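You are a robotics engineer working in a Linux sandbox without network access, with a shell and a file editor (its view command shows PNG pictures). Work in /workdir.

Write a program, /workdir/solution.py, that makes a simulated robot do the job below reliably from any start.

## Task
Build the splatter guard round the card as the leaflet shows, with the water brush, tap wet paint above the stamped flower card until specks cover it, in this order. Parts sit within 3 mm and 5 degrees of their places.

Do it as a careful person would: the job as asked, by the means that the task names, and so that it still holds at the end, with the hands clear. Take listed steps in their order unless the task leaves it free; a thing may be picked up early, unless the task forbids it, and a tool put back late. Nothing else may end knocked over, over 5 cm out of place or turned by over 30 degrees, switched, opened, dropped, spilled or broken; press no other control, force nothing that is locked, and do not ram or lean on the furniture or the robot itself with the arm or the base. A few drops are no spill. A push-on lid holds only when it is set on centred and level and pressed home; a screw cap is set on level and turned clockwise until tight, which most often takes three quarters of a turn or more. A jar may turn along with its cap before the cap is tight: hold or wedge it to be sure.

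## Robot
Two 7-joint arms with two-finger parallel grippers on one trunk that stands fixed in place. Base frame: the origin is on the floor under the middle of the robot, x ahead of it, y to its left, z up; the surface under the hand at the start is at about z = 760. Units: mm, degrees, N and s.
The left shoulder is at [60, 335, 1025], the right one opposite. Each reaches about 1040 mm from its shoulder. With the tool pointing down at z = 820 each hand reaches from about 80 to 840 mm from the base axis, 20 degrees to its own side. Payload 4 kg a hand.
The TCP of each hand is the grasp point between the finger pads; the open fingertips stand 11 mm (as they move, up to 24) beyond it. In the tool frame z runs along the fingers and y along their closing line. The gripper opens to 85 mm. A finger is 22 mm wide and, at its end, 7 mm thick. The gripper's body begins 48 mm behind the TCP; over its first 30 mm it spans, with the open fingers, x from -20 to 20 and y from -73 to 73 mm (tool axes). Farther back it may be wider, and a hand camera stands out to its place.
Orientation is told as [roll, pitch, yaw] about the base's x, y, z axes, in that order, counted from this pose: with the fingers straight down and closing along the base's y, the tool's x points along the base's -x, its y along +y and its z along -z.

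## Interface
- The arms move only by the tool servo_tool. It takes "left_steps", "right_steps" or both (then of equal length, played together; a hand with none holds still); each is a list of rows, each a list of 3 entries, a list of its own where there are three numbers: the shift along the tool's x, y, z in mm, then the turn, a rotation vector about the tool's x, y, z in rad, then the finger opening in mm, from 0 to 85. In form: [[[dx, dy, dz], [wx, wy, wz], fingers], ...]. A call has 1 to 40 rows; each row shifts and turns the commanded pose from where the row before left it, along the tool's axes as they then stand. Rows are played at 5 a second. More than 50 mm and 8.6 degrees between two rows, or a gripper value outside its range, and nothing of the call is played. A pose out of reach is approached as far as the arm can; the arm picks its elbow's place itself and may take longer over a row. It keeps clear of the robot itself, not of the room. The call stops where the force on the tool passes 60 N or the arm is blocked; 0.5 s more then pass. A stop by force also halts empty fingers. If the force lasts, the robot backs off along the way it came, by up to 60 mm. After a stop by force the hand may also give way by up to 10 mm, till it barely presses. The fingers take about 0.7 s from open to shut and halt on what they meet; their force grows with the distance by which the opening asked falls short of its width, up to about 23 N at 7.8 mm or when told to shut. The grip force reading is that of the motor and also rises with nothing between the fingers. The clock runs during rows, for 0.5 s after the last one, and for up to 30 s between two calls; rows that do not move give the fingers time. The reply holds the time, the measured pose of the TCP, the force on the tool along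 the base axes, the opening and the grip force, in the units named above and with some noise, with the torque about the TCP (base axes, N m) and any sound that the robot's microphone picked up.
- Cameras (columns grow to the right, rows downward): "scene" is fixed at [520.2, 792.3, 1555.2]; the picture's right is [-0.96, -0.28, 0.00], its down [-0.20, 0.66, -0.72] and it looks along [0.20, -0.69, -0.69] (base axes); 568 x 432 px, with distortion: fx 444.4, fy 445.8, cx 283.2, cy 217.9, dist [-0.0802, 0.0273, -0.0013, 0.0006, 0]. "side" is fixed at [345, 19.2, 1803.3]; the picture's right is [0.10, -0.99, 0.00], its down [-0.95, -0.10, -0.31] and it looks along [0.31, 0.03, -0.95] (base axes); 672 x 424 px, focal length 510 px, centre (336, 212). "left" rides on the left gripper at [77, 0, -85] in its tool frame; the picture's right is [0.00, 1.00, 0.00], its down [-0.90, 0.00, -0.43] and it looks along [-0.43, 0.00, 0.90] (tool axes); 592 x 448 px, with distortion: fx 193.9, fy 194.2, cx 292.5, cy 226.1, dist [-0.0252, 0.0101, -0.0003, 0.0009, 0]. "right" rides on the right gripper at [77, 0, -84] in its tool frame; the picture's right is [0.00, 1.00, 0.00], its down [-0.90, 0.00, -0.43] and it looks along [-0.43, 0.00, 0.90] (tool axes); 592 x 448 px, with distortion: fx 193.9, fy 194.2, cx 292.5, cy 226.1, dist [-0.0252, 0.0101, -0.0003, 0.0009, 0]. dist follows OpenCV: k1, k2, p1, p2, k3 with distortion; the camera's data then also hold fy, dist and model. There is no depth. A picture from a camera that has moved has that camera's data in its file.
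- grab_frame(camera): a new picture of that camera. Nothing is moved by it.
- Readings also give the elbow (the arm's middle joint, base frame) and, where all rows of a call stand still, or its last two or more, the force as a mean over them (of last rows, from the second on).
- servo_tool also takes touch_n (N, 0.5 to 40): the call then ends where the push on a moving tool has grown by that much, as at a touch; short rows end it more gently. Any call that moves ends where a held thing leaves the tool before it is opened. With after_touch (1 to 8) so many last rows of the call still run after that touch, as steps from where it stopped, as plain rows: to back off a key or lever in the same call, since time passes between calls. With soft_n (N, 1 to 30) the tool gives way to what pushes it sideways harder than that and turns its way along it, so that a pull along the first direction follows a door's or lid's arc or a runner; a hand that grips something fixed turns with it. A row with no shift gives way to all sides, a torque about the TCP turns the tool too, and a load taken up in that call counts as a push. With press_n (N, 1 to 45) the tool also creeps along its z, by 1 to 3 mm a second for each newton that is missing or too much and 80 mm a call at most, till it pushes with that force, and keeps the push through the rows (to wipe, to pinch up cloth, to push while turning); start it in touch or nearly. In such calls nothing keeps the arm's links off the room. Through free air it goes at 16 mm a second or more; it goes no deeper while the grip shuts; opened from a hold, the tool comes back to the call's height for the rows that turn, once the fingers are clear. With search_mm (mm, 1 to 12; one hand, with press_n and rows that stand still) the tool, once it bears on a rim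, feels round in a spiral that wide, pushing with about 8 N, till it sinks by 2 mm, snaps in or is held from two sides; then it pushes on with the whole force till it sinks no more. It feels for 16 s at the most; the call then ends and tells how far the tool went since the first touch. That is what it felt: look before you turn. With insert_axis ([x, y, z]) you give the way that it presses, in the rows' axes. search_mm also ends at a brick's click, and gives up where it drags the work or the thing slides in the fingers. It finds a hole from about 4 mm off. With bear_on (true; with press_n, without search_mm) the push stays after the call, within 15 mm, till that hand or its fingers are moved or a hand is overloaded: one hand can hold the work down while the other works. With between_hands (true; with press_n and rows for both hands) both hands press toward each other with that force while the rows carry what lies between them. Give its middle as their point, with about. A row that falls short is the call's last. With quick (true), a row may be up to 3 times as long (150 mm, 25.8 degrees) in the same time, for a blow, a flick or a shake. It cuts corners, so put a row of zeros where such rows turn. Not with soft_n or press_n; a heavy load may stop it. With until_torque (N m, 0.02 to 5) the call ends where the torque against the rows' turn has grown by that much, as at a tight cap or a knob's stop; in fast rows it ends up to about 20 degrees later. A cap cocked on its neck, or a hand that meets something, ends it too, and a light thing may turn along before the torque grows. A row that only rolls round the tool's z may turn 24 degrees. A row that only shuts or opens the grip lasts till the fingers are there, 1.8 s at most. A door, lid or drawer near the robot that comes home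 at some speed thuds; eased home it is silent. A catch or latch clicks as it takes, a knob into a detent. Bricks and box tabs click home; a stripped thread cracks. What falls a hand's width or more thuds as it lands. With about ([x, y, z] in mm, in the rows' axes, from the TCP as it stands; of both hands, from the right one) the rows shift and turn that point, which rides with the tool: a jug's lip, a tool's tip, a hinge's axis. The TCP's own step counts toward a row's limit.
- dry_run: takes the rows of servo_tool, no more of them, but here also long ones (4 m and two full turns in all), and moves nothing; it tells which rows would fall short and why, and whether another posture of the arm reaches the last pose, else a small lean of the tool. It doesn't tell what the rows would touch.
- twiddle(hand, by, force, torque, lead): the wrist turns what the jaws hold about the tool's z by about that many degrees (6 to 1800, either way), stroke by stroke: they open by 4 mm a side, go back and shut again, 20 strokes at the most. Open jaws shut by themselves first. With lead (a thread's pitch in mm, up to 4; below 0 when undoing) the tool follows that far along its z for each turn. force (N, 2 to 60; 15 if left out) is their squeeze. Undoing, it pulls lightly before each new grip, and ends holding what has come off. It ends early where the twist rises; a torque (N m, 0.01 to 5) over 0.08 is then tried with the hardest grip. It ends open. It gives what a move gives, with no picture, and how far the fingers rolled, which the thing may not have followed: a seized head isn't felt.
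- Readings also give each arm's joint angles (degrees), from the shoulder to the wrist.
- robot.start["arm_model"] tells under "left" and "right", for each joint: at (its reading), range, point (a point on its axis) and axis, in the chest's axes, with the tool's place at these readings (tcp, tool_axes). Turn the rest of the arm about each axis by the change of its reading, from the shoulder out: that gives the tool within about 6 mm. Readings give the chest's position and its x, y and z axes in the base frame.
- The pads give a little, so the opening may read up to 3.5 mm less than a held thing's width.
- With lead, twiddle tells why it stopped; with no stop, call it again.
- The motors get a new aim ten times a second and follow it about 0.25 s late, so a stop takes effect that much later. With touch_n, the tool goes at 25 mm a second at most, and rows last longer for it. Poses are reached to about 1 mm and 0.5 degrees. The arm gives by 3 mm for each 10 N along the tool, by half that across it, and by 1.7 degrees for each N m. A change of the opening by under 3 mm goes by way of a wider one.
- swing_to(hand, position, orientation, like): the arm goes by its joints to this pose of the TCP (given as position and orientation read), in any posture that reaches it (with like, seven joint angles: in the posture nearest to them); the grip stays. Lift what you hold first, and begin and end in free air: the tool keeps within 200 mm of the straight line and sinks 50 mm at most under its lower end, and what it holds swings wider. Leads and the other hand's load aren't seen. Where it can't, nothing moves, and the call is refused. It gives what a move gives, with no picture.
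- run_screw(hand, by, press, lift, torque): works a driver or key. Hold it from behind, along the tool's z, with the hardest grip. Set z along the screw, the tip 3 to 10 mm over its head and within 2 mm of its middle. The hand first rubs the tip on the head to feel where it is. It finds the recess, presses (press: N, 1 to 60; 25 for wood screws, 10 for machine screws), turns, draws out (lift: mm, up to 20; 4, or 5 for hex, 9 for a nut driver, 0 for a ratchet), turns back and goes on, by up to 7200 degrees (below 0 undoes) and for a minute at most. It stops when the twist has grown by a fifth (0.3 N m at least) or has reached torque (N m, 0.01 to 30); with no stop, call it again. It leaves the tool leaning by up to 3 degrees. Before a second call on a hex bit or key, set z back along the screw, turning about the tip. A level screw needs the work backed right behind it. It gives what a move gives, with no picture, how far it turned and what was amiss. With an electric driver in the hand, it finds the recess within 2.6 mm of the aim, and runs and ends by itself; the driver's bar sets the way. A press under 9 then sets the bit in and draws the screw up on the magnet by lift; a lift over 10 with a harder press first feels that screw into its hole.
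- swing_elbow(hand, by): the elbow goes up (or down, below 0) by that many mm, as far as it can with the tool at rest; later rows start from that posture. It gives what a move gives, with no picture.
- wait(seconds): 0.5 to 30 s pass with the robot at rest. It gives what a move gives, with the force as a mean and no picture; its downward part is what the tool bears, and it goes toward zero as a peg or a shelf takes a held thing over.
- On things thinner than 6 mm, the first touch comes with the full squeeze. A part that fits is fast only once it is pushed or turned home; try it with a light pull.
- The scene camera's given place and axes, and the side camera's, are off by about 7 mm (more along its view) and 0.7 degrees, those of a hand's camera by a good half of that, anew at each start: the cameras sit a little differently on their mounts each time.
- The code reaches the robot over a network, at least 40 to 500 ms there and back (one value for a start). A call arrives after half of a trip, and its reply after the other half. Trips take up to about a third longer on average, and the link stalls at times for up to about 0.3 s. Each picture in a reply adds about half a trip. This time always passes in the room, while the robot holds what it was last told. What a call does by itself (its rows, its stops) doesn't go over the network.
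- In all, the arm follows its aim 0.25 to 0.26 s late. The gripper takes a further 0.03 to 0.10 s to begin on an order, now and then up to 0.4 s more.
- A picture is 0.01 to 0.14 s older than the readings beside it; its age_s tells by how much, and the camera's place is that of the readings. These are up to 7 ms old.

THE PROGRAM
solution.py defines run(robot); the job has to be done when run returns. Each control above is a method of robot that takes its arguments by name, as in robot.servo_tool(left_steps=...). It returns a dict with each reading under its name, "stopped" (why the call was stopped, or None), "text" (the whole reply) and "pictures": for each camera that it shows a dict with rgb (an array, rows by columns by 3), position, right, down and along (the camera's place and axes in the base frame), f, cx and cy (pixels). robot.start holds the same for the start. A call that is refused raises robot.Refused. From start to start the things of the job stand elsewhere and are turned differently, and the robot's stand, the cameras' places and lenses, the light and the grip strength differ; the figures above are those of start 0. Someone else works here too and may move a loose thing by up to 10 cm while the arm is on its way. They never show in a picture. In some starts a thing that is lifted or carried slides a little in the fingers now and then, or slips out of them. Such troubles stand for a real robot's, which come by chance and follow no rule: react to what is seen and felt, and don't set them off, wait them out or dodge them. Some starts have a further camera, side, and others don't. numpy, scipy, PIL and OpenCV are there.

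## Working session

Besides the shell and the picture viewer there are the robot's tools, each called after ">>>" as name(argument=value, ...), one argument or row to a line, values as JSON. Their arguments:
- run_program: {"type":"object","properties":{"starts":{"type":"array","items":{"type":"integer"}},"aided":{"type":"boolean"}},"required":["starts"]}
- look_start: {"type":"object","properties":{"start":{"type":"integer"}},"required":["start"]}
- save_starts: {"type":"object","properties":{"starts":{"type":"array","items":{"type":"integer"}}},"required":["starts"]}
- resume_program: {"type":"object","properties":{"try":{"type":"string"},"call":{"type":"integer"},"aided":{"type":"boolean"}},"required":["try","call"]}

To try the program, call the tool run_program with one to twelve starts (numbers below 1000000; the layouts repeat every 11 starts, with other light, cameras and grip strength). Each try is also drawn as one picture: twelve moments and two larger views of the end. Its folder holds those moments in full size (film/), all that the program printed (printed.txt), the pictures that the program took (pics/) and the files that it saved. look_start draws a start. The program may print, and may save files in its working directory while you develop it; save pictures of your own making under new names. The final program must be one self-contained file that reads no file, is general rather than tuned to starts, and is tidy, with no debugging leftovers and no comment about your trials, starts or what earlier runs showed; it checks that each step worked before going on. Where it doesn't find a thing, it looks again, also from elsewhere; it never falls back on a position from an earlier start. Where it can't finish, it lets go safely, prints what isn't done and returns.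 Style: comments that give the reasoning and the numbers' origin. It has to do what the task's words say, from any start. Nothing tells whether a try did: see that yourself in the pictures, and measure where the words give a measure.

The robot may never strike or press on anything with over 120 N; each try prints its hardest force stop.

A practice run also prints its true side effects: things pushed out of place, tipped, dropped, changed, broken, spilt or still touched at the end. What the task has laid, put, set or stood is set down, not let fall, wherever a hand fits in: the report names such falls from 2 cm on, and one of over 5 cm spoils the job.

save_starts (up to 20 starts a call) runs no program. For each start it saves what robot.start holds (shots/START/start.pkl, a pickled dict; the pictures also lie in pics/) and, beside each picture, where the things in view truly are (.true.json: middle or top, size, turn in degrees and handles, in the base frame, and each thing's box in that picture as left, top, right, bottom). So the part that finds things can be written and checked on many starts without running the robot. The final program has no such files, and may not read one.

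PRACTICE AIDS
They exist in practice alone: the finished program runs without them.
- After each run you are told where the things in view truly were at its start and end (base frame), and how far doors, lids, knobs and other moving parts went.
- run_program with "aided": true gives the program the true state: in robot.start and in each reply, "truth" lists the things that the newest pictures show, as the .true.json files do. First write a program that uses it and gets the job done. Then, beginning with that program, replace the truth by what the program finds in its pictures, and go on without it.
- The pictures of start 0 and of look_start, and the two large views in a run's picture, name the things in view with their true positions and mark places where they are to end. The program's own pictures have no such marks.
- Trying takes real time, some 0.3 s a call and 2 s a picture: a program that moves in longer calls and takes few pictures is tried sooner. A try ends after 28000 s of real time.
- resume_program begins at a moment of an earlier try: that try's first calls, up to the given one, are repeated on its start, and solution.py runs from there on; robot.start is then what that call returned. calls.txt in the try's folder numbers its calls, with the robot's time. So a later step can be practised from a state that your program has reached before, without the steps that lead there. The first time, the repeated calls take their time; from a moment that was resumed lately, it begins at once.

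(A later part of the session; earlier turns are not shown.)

```bash
cd /workdir && cat src/10* src/20* src/30*
```

```text
import collections
import contextlib
import functools
import itertools

import cv2
import numpy as np
from scipy import ndimage, optimize
from scipy.spatial.transform import Rotation

# ---------------------------------------------------------------- geometry
# Lengths are mm, angles degrees, poses 4 x 4 matrices in the base frame.

X, Y, Z = np.eye(3)


class Trouble(Exception):
    """A step did not work out; the text tells which."""


def first(items):
    return items[0]


def unit(v):
    v = np.asarray(v, float)
    return v / np.maximum(np.linalg.norm(v, axis=-1, keepdims=True), 1e-12)


def pose(place=(0, 0, 0), axes=None):
    T = np.eye(4)
    T[:3, 3] = place
    if axes is not None:
        T[:3, :3] = axes
    return T


def shift(x=0.0, y=0.0, z=0.0):
    return pose((x, y, z))


def turn(axis, degrees):
    return pose(axes=Rotation.from_rotvec(unit(axis) * np.radians(degrees)).as_matrix())


def level(x, y, z, yaw):
    return shift(x, y, z) @ turn(Z, yaw)


def nudge(v):
    """The small motion with shift v[:3] and rotation vector v[3:] (degrees)."""
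    return pose(v[:3], Rotation.from_rotvec(np.radians(v[3:6])).as_matrix())


def as_nudge(T):
    return np.r_[T[:3, 3], np.degrees(Rotation.from_matrix(T[:3, :3]).as_rotvec())]


def inv(T):
    return pose(-T[:3, :3].T @ T[:3, 3], T[:3, :3].T)


def apply(T, points):
    return np.asarray(points, float) @ T[:3, :3].T + T[:3, 3]


def heading(v):
    return np.degrees(np.arctan2(v[1], v[0]))


def bearing(degrees):
    return np.array([np.cos(np.radians(degrees)), np.sin(np.radians(degrees)), 0.0])


def wrap(degrees, period=360.0):
    return (degrees + period / 2) % period - period / 2


def angle(a, b):
    return np.degrees(np.arccos(np.clip(unit(a) @ unit(b), -1, 1)))


def apart(A, B):
    """Distance and angle between two poses."""
    v = as_nudge(inv(A) @ B)
    return np.linalg.norm(v[:3]), np.linalg.norm(v[3:])


# A tool pose is told by its lean from straight down and its twist about the
# upright. Twist 0 has the camera on the far side, which is the middle of the
# last joint's range; moves that keep the twist continuous never wind it up.
DOWN = pose(axes=np.diag([1.0, -1.0, -1.0]))


def leaning(place, lean, twist):
    return shift(*place) @ nudge(np.r_[0, 0, 0, lean[0], lean[1], 0]) @ turn(Z, twist) @ DOWN


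def tool(place, tilt=0.0, toward=0.0, twist=0.0):
    """The pose whose fingers point `tilt` off straight down, to the heading `toward`."""
    return leaning(place, tilt * bearing(toward - 90), twist)


def lean_and_twist(T):
    lean = unit(np.cross(-Z, T[:3, 2])) * angle(-Z, T[:3, 2])
    upright = Rotation.from_rotvec(-np.radians(lean)).apply(T[:3, 0].copy())
    return lean[:2], heading(upright)


def jaws(place, along, closing):
    """The tool pose with the fingers along one direction, closing along another."""
    z = unit(along)
    y = unit(closing - z * (z @ closing))
    return pose(place, np.column_stack([np.cross(y, z), y, z]))


# ---------------------------------------------------------------- the hand's shape

TABLE = 760.0        # height of the table, as the task gives it
MAT = TABLE + 3      # top of the cutting mat
SHOULDER = {"left": np.array([60.0, 332.0, 1025.0]), "right": np.array([60.0, -332.0, 1025.0])}
WRIST = 310.0        # from the TCP back to the wrist's middle (arm model)
CAMERA = pose((76.8, 0, -85), np.array([[0, 1, 0], [-0.902, 0, -0.4317], [-0.4317, 0, 0.902]]).T)


def fingertip(opening):
    """How far the fingertips stand beyond the TCP: they swing on an arc from 11 to 24."""
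    return float(np.interp(opening, [0, 28, 45, 59, 72, 85], [24.3, 23.5, 21.8, 19.3, 15.8, 11.0]))


@functools.lru_cache(maxsize=None)
def hand_boxes(opening, slices=1):
    """Boxes (low corner, high corner) in the tool frame that enclose the hand.

    Pads and body follow the task's figures, the links and the rest the hand's
    outline in the other hand's camera. More slices follow the links more closely.
    """
    g, t = opening / 2, fingertip(opening)
    crank = np.radians(39 - 0.54 * opening)
    knuckle = np.array([30.6 + 31.7 * np.cos(crank), -83.5 + 31.7 * np.sin(crank)])
    side = [((-11, g, t - 38), (11, g + 7, t)), ((-8, g + 7, t - 40), (8, g + 12.5, t - 7))]
    for a, b, half in (((g + 7.5, t - 44.5), (g + 25.5, t - 51), 13.5), ((g + 25.5, t - 51), knuckle, 13.5),
                       ((13.2, -77.5), (g + 7.5, t - 44.5), 19.5)):
        joints = np.linspace(a, b, slices + 1)
        side += [((-half, *(np.minimum(p, q) - 5.5)), (half, *(np.maximum(p, q) + 5.5))) for p, q in zip(joints, joints[1:])]
    boxes = side + [((x0, -y1, z0), (x1, -y0, z1)) for (x0, y0, z0), (x1, y1, z1) in side]
    return np.array(boxes + [((-20, -knuckle[0] - 5.5, -100), (20, knuckle[0] + 5.5, -63)),
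                             ((-38, -38, -240), (38, 38, -80)),
                             ((-47, -47, -355), (47, 47, -240)),
                             ((-56, -16, -125), (-35, 16, -78)),
                             ((35, -48, -180), (86, 48, -128)),
                             ((60, -16, -120), (100, 16, -79))], float)


def finger_boxes(opening):
    """The part of the hand that its own camera sees."""
    return hand_boxes(opening, 4)[:-5]


def ray_hits(origin, points, boxes, short=0.0):
    """Which lines of sight from origin to the points enter a box over `short` before they end."""
    d = points - origin
    length = np.linalg.norm(d, axis=-1)
    enter, leave = -np.inf, np.inf
    for k in range(3):
        rate = 1 / np.where(np.abs(d[:, k]) < 1e-9, 1e-9, d[:, k])
        a, b = np.outer(boxes[:, 0, k] - origin[k], rate), np.outer(boxes[:, 1, k] - origin[k], rate)
        enter, leave = np.maximum(enter, np.minimum(a, b)), np.minimum(leave, np.maximum(a, b))
    return ((enter < leave) & (leave > 0) & (enter * length < length - short)).any(0)


# ---------------------------------------------------------------- pictures

class Eye:
    """What has been learnt about one hand's camera in this run."""

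    def __init__(self):
        self.mount = np.eye(4)      # from its stated place to its true one
        self.gain = np.ones(3, np.float32)      # undoes its colour cast
        self.hand_masks = {}

    def balance(self, pictures):
        """Table and mat are grey and fill most of these pictures, so their median is the cast."""
        logs = np.concatenate([np.log(p.rgb[::4, ::4].reshape(-1, 3) + 1.0) for p in pictures])
        logs = logs[(logs.min(1) > np.log(70)) & (logs.max(1) < np.log(235))]
        tint = logs - logs.mean(1, keepdims=True)
        cast = np.median(tint, 0)
        cast = np.median(tint[np.linalg.norm(tint - cast, axis=1) < 0.1], 0)
        self.gain = np.exp(-cast).astype(np.float32)


def stated_camera(data):
    axes = np.column_stack([data["right"], data["down"], data["along"]])
    return pose(data["position"], Rotation.from_matrix(axes).as_matrix())


class Picture:
    def __init__(self, data, eye, opening, hands=(), stated=None):
        self.eye, self.opening = eye, opening
        self.hands = list(hands)        # (pose, boxes) of each hand at that moment: they hide things
        self.rgb = np.ascontiguousarray(data["rgb"], np.uint8)
        self.maps = {}
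        self.claimed = np.zeros(self.rgb.shape[:2], np.uint8)       # in a search: 1 on the edges of known things
        self.stated = stated_camera(data) if stated is None else stated
        self.focal = np.array([data["f"], data.get("fy", data["f"])])
        self.centre = np.array([data["cx"], data["cy"]]) - 0.5      # stated from the corner of pixel 0
        self.dist = np.asarray(data.get("dist", np.zeros(5)), float)

    @property
    def camera(self):
        return self.stated @ self.eye.mount

    @property
    def place(self):
        return self.camera[:3, 3]

    def distort(self, x, y):
        k1, k2, p1, p2, k3 = self.dist
        r = np.minimum(x * x + y * y, 6.0)
        return np.stack([x * k + 2 * p1 * x * y + p2 * (r + 2 * x * x),
                         y * k + 2 * p2 * x * y + p1 * (r + 2 * y * y)], -1)

    def project(self, points, camera=None):
        p = apply(inv(self.camera if camera is None else camera), points)
        depth = np.maximum(p[..., 2], 1.0)
        x, y = np.clip(p[..., 0] / depth, -4, 4), np.clip(p[..., 1] / depth, -4, 4)
        return self.distort(x, y) * self.focal + self.centre

    def rays(self, pixels, camera=None):
        want = (np.asarray(pixels, float) - self.centre) / self.focal
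        xy = want.copy()
        for _ in range(5):
            xy += want - self.distort(xy[..., 0], xy[..., 1])
        axes = (self.camera if camera is None else camera)[:3, :3]
        return unit(np.concatenate([xy, np.ones_like(xy[..., :1])], -1)) @ axes.T

    def grey(self):
        return self.rgb.mean(2, dtype=np.float32)

    def balanced(self):
        return self.rgb * self.eye.gain

    def map(self, name):
        """A derived image by its name in MAPS, made once."""
        if name not in self.maps:
            self.maps[name] = np.ascontiguousarray(MAPS[name](self), np.float32)
        return self.maps[name]

    def hand_mask(self):
        """The pixels that the camera's own hand may cover."""
        key = round(self.opening / 2)
        if key not in self.eye.hand_masks:
            rows, cols = self.rgb.shape[:2]
            grid = np.stack(np.meshgrid(np.arange(0.5, cols, 2), np.arange(0.5, rows, 2)), -1)
            camera = CAMERA @ self.eye.mount
            far = camera[:3, 3] + 400 * self.rays(grid.reshape(-1, 2), camera)
            boxes = finger_boxes(self.opening) + np.array([[-2.5], [2.5]])
            mask = ray_hits(camera[:3, 3], far, boxes).reshape(grid.shape[:2]).astype(np.uint8)
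            self.eye.hand_masks[key] = cv2.resize(mask, (cols, rows), interpolation=cv2.INTER_NEAREST) > 0
        return self.eye.hand_masks[key]

    def shows(self, pixels):
        """Which pixels lie in the picture and clear of the hand."""
        rows, cols = self.rgb.shape[:2]
        u, v = np.rint(pixels[..., 0]).astype(int), np.rint(pixels[..., 1]).astype(int)
        inside = (u > 1) & (v > 1) & (u < cols - 2) & (v < rows - 2)
        return inside & ~self.hand_mask()[np.clip(v, 0, rows - 1), np.clip(u, 0, cols - 1)]


def ramp(value, low, high):
    return np.clip((value - low) / (high - low), 0, 1)


def hollow(image, width):
    """How far each pixel lies under its surroundings, for spots and lines narrower than `width` pixels."""
    return cv2.morphologyEx(image, cv2.MORPH_BLACKHAT, np.ones((width, width), np.uint8))


# Colours are told by log ratios, which shade and exposure hardly change.
# warm (red over blue): wood and board 0.5 to 0.9, card 0.2, table 0, panels about -0.2.
# green (over the mean of red and blue): rail and knobs over 0.2, pink paint far below 0.
MAPS = {
    "log": lambda p: np.log(cv2.GaussianBlur(p.balanced(), (0, 0), 0.7) + 6),
    "light": lambda p: p.map("log").mean(2),
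    "warm": lambda p: p.map("log") @ np.float32([1, 0, -1]),
    "green": lambda p: p.map("log") @ np.float32([-0.5, 1, -0.5]),
    "channels": lambda p: cv2.GaussianBlur(p.balanced(), (0, 0), 0.5) @ np.float32(
        [[0.3, 0.9, -0.6], [0.5, 0, 1.2], [0.2, -0.9, -0.6]]),
    "wood": lambda p: ramp(p.map("warm") + 0.2 * ramp(p.rgb[..., 0], 235, 250), 0.25, 0.45)     # glare clips the red
    * ramp(p.map("green"), 0.3, 0.2) * ramp(p.map("green"), -0.15, -0.05),
    "teal": lambda p: ramp(p.map("green") - 0.5 * p.map("warm"), 0.2, 0.33) * ramp(p.map("green"), 0.08, 0.14),
    # The panels are half clear: they look 0.1 bluer than grey over the mat, and neither grey nor brown over wood.
    "tinted": lambda p: 0.3 + 0.7 * ramp(np.abs(p.map("log") @ np.float32([-1, 1.3, -0.3])), 0.03, 0.075) * (1 - p.map("wood")),
    "crimson": lambda p: ramp(p.map("green"), -0.05, -0.15),
    "dark": lambda p: ramp(hollow(p.map("light"), 19), 0.2, 0.55),
    "fair": lambda p: (1 - p.map("dark")) * ramp(hollow(-p.map("light"), 19), -0.3, 0.25),
    "any": lambda p: np.ones(p.rgb.shape[:2]),
}


def sample(image, pixels, how=cv2.INTER_LINEAR):
    """The image's values at any array of pixel places."""
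    flat = np.asarray(pixels, np.float32).reshape(-1, 2)
    padded = np.zeros((len(flat) // 1024 + 1, 1024, 2), np.float32)     # remap takes maps under 32767 a side
    padded.reshape(-1, 2)[:len(flat)] = flat
    out = cv2.remap(image, padded, None, how, borderMode=cv2.BORDER_REPLICATE)
    return out.reshape(-1, *image.shape[2:])[:len(flat)].reshape(*np.shape(pixels)[:-1], *image.shape[2:])


def plane_grid(xs, ys, z):
    return np.stack(np.meshgrid(xs, ys, [z], indexing="ij"), -1)[:, :, 0]


def meet(origins, rays, weights):
    """The points nearest to bundles of rays; the arrays run over views, then points."""
    across = (np.eye(3) - rays[..., :, None] * rays[..., None, :]) * weights[..., None, None]
    pull = (across @ origins[:, None, :, None]).sum(0)
    return np.linalg.solve(across.sum(0) + 1e-9 * np.eye(3), pull)[..., 0]


# ---------------------------------------------------------------- camera calibration
# A hand camera sits some 4 mm off its stated place, and the joints of the
# guard have under 1 mm of play. The mount is found by asking that marks on the
# table, seen from several sides, stay in one place.

def track_marks(pictures, marks, reach, unique):
    """Match a level patch round each mark from the first picture into the others."""
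    half = 12 if unique else 8
    patch = plane_grid(np.arange(-half, half + 1), np.arange(-half, half + 1), 0)
    span = np.arange(-half - reach, half + reach + 1)
    window = plane_grid(span, span, 0)
    pixels = np.zeros((len(pictures), len(marks), 2))
    seen = np.zeros(pixels.shape[:2], bool)
    pixels[0], seen[0] = pictures[0].project(marks), True
    templates = sample(pictures[0].grey(), pictures[0].project(marks[:, None, None] + patch), cv2.INTER_CUBIC)
    for k, picture in enumerate(pictures[1:], 1):
        at = picture.project(marks[:, None, None] + window)
        windows = sample(picture.grey(), at, cv2.INTER_CUBIC)
        clear = picture.shows(at[:, reach:-reach:4, reach:-reach:4]).all((1, 2))
        offsets = np.zeros_like(marks)
        for i in np.flatnonzero(clear):
            c = cv2.matchTemplate(windows[i], templates[i], cv2.TM_CCOEFF_NORMED)
            a, b = np.unravel_index(c.argmax(), c.shape)
            if c[a, b] < 0.8 or not (0 < a < 2 * reach and 0 < b < 2 * reach):
                continue
            if unique:      # the mat's grid repeats, so a wide search needs a peak that stands alone
                rest = c.copy()
                rest[max(a - 4, 0):a + 5, max(b - 4, 0):b + 5] = -1
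                if 1 - rest.max() < 1.5 * (1 - c[a, b]) + 0.03:
                    continue
            n = c[a - 1:a + 2, b - 1:b + 2].astype(float)
            mixed = (n[0, 0] + n[2, 2] - n[0, 2] - n[2, 0]) / 4
            bend = -np.array([[n[0, 1] - 2 * n[1, 1] + n[2, 1], mixed], [mixed, n[1, 0] - 2 * n[1, 1] + n[1, 2]]])
            if np.linalg.eigvalsh(bend)[0] > 0.012:
                step = np.linalg.solve(bend, [(n[2, 1] - n[0, 1]) / 2, (n[1, 2] - n[1, 0]) / 2])
                offsets[i, :2], seen[k, i] = np.array([a, b]) - reach + step, True
        pixels[k] = picture.project(marks + offsets)
    keep = seen.sum(0) >= 3
    return pixels[:, keep], seen[:, keep]


def calibrate(pictures, middle):
    """Set the camera's mount; returns the number of marks that agree and their misfit in pixels."""
    eye = pictures[0].eye
    span = np.arange(-220, 221)
    grid = plane_grid(middle[0] + span, middle[1] + span, MAT)
    at = pictures[0].project(grid)
    views = sum(p.shows(p.project(grid[::4, ::4])).astype(np.uint8) for p in pictures)
    usable = pictures[0].shows(at) & (cv2.resize(views, grid.shape[1::-1]) >= 3)
    usable = cv2.erode(usable.astype(np.uint8), np.ones((21, 21), np.uint8))
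    plan = cv2.GaussianBlur(np.sqrt(sample(pictures[0].grey(), at)), (0, 0), 1.2)
    corners = cv2.goodFeaturesToTrack(plan, 400, 0.002, 9, mask=usable, blockSize=7)
    if corners is None:
        return 0, np.inf
    corners = corners[:, 0].astype(int)
    marks = grid[corners[:, 1], corners[:, 0]]

    def misfit(v):
        cameras = [p.stated @ nudge(v) for p in pictures]
        rays = np.array([r @ c[:3, :3].T for r, c in zip(own_rays, cameras)])
        points = meet(np.array([c[:3, 3] for c in cameras]), rays, seen.astype(float))
        return (np.array([p.project(points, c) for p, c in zip(pictures, cameras)]) - pixels) * seen[..., None], points[:, 2]

    def residuals(v):       # most marks lie on the mat, which steadies the scale
        off, heights = misfit(v)
        return np.r_[off[seen].ravel(), 0.1 * (heights - MAT), scale * v / spread]

    v = np.zeros(6)
    spread = np.array([3, 3, 7, 0.3, 0.3, 0.3])      # the stated size of the mount's error
    for reach, unique, scale in ((24, True, 1.0), (4, False, 0.3), (2, False, 0.2)):
        eye.mount = nudge(v)
        pixels, seen = track_marks(pictures, marks, reach, unique)
        if seen.shape[1] < 4:
            return 0, np.inf
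        own_rays = [p.rays(q, np.eye(4)) for p, q in zip(pictures, pixels)]
        for loss in ("soft_l1", "cauchy"):
            v = optimize.least_squares(residuals, v, loss=loss, f_scale=scale, x_scale=spread, max_nfev=25).x
    eye.mount = nudge(v)
    eye.hand_masks.clear()
    worst = np.linalg.norm(misfit(v)[0], axis=2).max(0)
    return int((worst < 0.7).sum()), float(np.median(worst))

# ---------------------------------------------------------------- shapes and their fit to pictures

PLAIN, OUTLINE, DARK = range(3)     # an edge shows anyhow; only as an outline; as the lip of a dark gap


class Shape:
    """A thing as solid boxes (for clearance and hiding) and points along its edges (for fitting)."""

    def __init__(self, name, colour, spacing):
        self.name, self.colour, self.spacing = name, colour, spacing
        self.boxes = np.zeros((0, 2, 3))
        self.cores = np.zeros((0, 2, 3))        # boxes that lie wholly inside it
        self.edges = np.zeros((0, 13))          # point, direction, normals of the two faces, kind
        self.spots = []                         # (colour, points) that tell it from things of like outline

    def skin(self):
        return skin(self.boxes)

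    def line(self, a, b, face, other, kind=PLAIN):
        """For a DARK edge, `face` is the lit face and `other` looks into the gap."""
        a, b = np.array(a, float), np.array(b, float)
        n = max(2, int(np.linalg.norm(b - a) / self.spacing + 0.43))
        rows = [np.r_[a + f * (b - a), unit(b - a), face, other, kind] for f in (np.arange(n) + 0.7) / (n + 0.4)]
        self.edges = np.vstack([self.edges, rows])
        return self

    def spot(self, colour, *points):
        self.spots.append((colour, np.array(points, float)))
        return self

    def solid(self, low, high, inset=(0.05, 0.05, 0.05)):
        low, high = np.minimum(low, high), np.maximum(low, high)
        self.boxes = np.concatenate([self.boxes, [[low, high]]])
        self.cores = np.concatenate([self.cores, [[low + inset, high - inset]]])
        return self

    def prism(self, corners, z0, z1, axes=np.eye(3), kind=PLAIN):
        """The edges of a counter-clockwise polygon drawn out along the third of `axes`."""
        u, v, w = np.array(axes, float)
        ring = [x * u + y * v for x, y in corners]
        normals = [unit(np.cross(b - a, np.cross(u, v))) for a, b in zip(ring, ring[1:] + ring[:1])]
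        for i, (a, b) in enumerate(zip(ring, ring[1:] + ring[:1])):
            self.line(a + z1 * w, b + z1 * w, w, normals[i], kind)
            self.line(a + z0 * w, b + z0 * w, -w, normals[i], kind)
            if np.cross(normals[i - 1], normals[i]) @ np.cross(u, v) > 0 and z1 - z0 > 2:
                self.line(a + z0 * w, a + z1 * w, normals[i - 1], normals[i], kind)
        return self

    def block(self, low, high):
        (x0, y0, z0), (x1, y1, z1) = low, high
        return self.solid(low, high).prism([(x0, y0), (x1, y0), (x1, y1), (x0, y1)], z0, z1)

    def rim(self, centre, axis, radius, of="end", n=12):
        """The round edge of an end, of a hole, or of a collar where a barrel turns dark."""
        axis = np.array(axis, float)
        u = np.roll(axis, 1)
        for a in np.arange(n) * 2 * np.pi / n:
            out = np.cos(a) * u + np.sin(a) * np.cross(axis, u)
            faces = {"end": (*axis, *out, PLAIN), "hole": (*axis, *-out, DARK), "collar": (*out, *axis, DARK)}[of]
            self.edges = np.vstack([self.edges, np.r_[centre + radius * out, np.cross(axis, out), faces]])
        return self

    def barrel(self, axis, start, end, radius, end_radius=None):
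        """A round part on one of the shape's own axes."""
        end_radius = radius if end_radius is None else end_radius
        u, v = np.roll(axis, 1), np.roll(axis, 2)
        for a in np.arange(16) * np.pi / 8:
            left, out, right = (np.cos(b) * u + np.sin(b) * v for b in (a - np.pi / 16, a, a + np.pi / 16))
            self.line(start * axis + radius * out, end * axis + end_radius * out, left, right, OUTLINE)
        wide = max(radius, end_radius)
        inset = (wide - 0.68 * min(radius, end_radius)) * (u + v) + 0.05
        return self.solid(start * axis - wide * (u + v), end * axis + wide * (u + v), inset)

    def square_hole(self, x, y, z, half):
        for u in (X, Y, -X, -Y):
            middle, along = np.array([x, y, z]) + half * u, half * np.cross(Z, u)
            self.line(middle - along, middle, Z, -u, DARK).line(middle, middle + along, Z, -u, DARK)
        return self


def skin(boxes, spacing=6.0):
    """Points all over the faces of some boxes."""
    points = []
    for low, high in boxes:
        lines = [np.linspace(a, b, int(np.ceil((b - a) / spacing)) + 1) for a, b in zip(low, high)]
        for k in range(3):
            face = [line[[0, -1]] if i == k else line for i, line in enumerate(lines)]
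            points.append(np.stack(np.meshgrid(*face), -1).reshape(-1, 3))
    return np.unique(np.vstack(points).round(1), axis=0)


def inside(T, boxes, points, margin=0.0):
    local = apply(inv(T), points)[:, None]
    return ((local > boxes[:, 0] - margin) & (local < boxes[:, 1] + margin)).all(2).any(1)


def edges_in_view(shape, T, picture, others=()):
    """The rows of shape.edges that the picture can show, and which of them are outline."""
    e = shape.edges
    origin = apply(inv(T), picture.place)
    toward = unit(origin - e[:, :3])
    first, second = (toward * e[:, 6:9]).sum(1), (toward * e[:, 9:12]).sum(1)
    outline = (first > 0) != (second > 0)
    # A crease beside a face seen almost edge-on melts into the outline next to it.
    crease = np.minimum(first, second) > 0.12
    keep = np.choose(e[:, 12].astype(int), [outline | crease, outline, first > 0.25])
    keep[keep] = ~ray_hits(origin, e[keep, :3], shape.cores, 0.3)
    points = apply(T, e[:, :3])
    at = picture.project(points)
    keep &= (at > 3).all(1) & (at < np.array(picture.rgb.shape[1::-1]) - 4).all(1)
    if others:
        keep &= sample(picture.claimed, at, cv2.INTER_NEAREST) == 0
    for U, boxes in [*picture.hands, *others]:
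        back = inv(U)
        keep[keep] = ~ray_hits(apply(back, picture.place), apply(back, points[keep]), boxes, 1.0)
    return e[keep], outline[keep] & (e[keep, 12] != DARK)


def find_edges(shape, T, picture, edges, outline, reach):
    """Search across each edge point, `reach` mm either way.

    Gives the offset found (pixels), its weight, and how the offset changes
    as the point moves (pixels per mm).
    """
    points = apply(T, edges[:, :3])
    at = picture.project(points)
    rates = np.stack([picture.project(points + d) - at for d in (X, Y, Z)], -1)
    dark = edges[:, 12] == DARK
    outward = (edges[:, 9:12] + edges[:, 6:9] * ~dark[:, None]) @ T[:3, :3].T
    along = np.einsum("nij,nj->ni", rates, edges[:, 3:6] @ T[:3, :3].T)
    across = unit(along)[:, ::-1] * [1, -1]
    across *= np.where(np.einsum("ni,nij,nj->n", across, rates, outward) < 0, -1, 1)[:, None]
    rate = np.einsum("ni,nij->nj", across, rates)
    scale = np.linalg.norm(rate, axis=1)
    wide = np.maximum(reach * scale, 1.5)
    limit = np.ceil(min(wide.max(), 25)) + 2
    steps = np.arange(-limit, limit + 0.1, 0.5)
    line = at[:, None] + steps[:, None] * across[:, None]
    profile = sum(sample(picture.map("channels"), line + k * unit(along)[:, None], cv2.INTER_CUBIC) for k in (-1.2, 0, 1.2)) / 3
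    slope = (profile[:, 2:] - profile[:, :-2]) / (profile[..., 0].mean(1)[:, None, None] + 25)
    strength = np.where(dark[:, None], np.maximum(-slope[..., 0], 0), np.linalg.norm(slope, axis=2))
    own = sample(picture.map(shape.colour), line)
    before, here, after = strength[:, 2:-4], strength[:, 3:-3], strength[:, 4:-2]
    inner, outer, steps = own[:, :-8], own[:, 8:], steps[4:-4]
    # An edge counts by its contrast, up to a point, and only with the thing's colour on its inner side.
    worth = ramp(here, 0.012, 0.05) * (0.6 + 0.4 * ramp(here, 0.05, 0.25)) * (here >= before) * (here > after) * inner
    choice = worth * (1 + outline[:, None] * (inner - outer)) * np.exp(-0.8 * (steps / wide[:, None]) ** 2)
    n, best = np.arange(len(at)), (choice * (np.abs(steps) <= wide[:, None])).argmax(1)
    a, b, c = before[n, best], here[n, best], after[n, best]
    offset = steps[best] + np.clip(0.25 * (c - a) / np.maximum(2 * b - a - c, 1e-9), -0.5, 0.5)
    crowding = np.minimum(np.linalg.norm(along, axis=1) * shape.spacing / 2.5, 1)
    return offset, worth[n, best] * (np.abs(offset) <= wide + 0.5), rate, crowding


def fit(shape, T, pictures, freedom, reaches=(5, 3, 1.5, 1), others=(), axes=None):
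    """Move the shape, or a rigid list of (shape, offset), from T onto its edges in the pictures.

    `freedom` holds how far T may be off: along three axes (mm) and about them
    (degrees); the base's axes unless others are given. Returns the pose and the
    share of the edge points in view that lie on an edge.
    """
    parts = shape if isinstance(shape, list) else [(shape, np.eye(4))]
    axes = np.eye(3) if axes is None else axes
    freedom = np.asarray(freedom, float)
    start, v = T, np.zeros(6)
    for reach in reaches:
        found = []
        for picture, (part, place) in itertools.product(pictures, parts):
            rest = [(T @ at, other.cores) for other, at in parts if at is not place]
            edges, outline = edges_in_view(part, T @ place, picture, [*others, *rest])
            if len(edges) > 5:
                offset, worth, rate, crowding = find_edges(part, T @ place, picture, edges, outline, reach)
                lever = np.radians(np.cross(apply(place, edges[:, :3]) @ T[:3, :3].T, rate))
                found.append(np.column_stack([offset, worth, crowding, rate @ axes, lever @ axes]))
        if not found:
            return start, 0.0
        found = np.vstack(found)
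        offset, worth, crowding, J = found[:, 0], found[:, 1], found[:, 2], found[:, 3:] * freedom
        wide = np.maximum(reach * np.linalg.norm(found[:, 3:6], axis=1), 1.5)
        step = np.zeros(6)
        for tight in (1.0, 0.6, 0.4, 0.3, 0.3):
            weight = 2 * worth * crowding / (1 + ((offset - J @ step) / (tight * wide)) ** 2) ** 2
            step = np.linalg.solve(J.T @ (J * weight[:, None]) + np.eye(6), J.T @ (weight * offset) - v)
        v += step
        move = nudge(np.r_[axes @ (v * freedom)[:3], axes @ (v * freedom)[3:]])
        T = pose(start[:3, 3] + move[:3, 3], move[:3, :3] @ start[:3, :3])
    on_edge = ramp(worth, 0.05, 0.4) * ramp(np.abs(offset - J @ step), 1.3, 0.7)
    return T, float(on_edge @ crowding / max(crowding.sum(), 12))



def refit(shape, known, rivals, pictures, freedom, others, axes=None):
    """Fit the shape where it is thought to be, and from rival poses, which count if clearly better."""
    T, score = fit(shape, known, pictures, freedom, (3, 1.5, 1), others, axes)
    rivals = [fit(shape, U, pictures, 3 * np.array(freedom), (5, 3, 1.5, 1), others, axes) for U in rivals]
    log("  refit", getattr(shape, "name", "frame"), as_nudge(inv(known) @ T), score, "rival", [(as_nudge(inv(known) @ U), round(q, 2)) for U, q in [max(rivals, key=lambda r: r[1])] if q > score + 0.04])
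    # A freer fit must do better by 0.08 than the tight one, and a distant one by as much again.
    ranked = [(score, T, score)] + [(rival - 0.08 - 0.08 * ramp(max(apart(U, known)), 2, 6), U, rival) for U, rival in rivals]
    return max(ranked, key=first)[1:]
```

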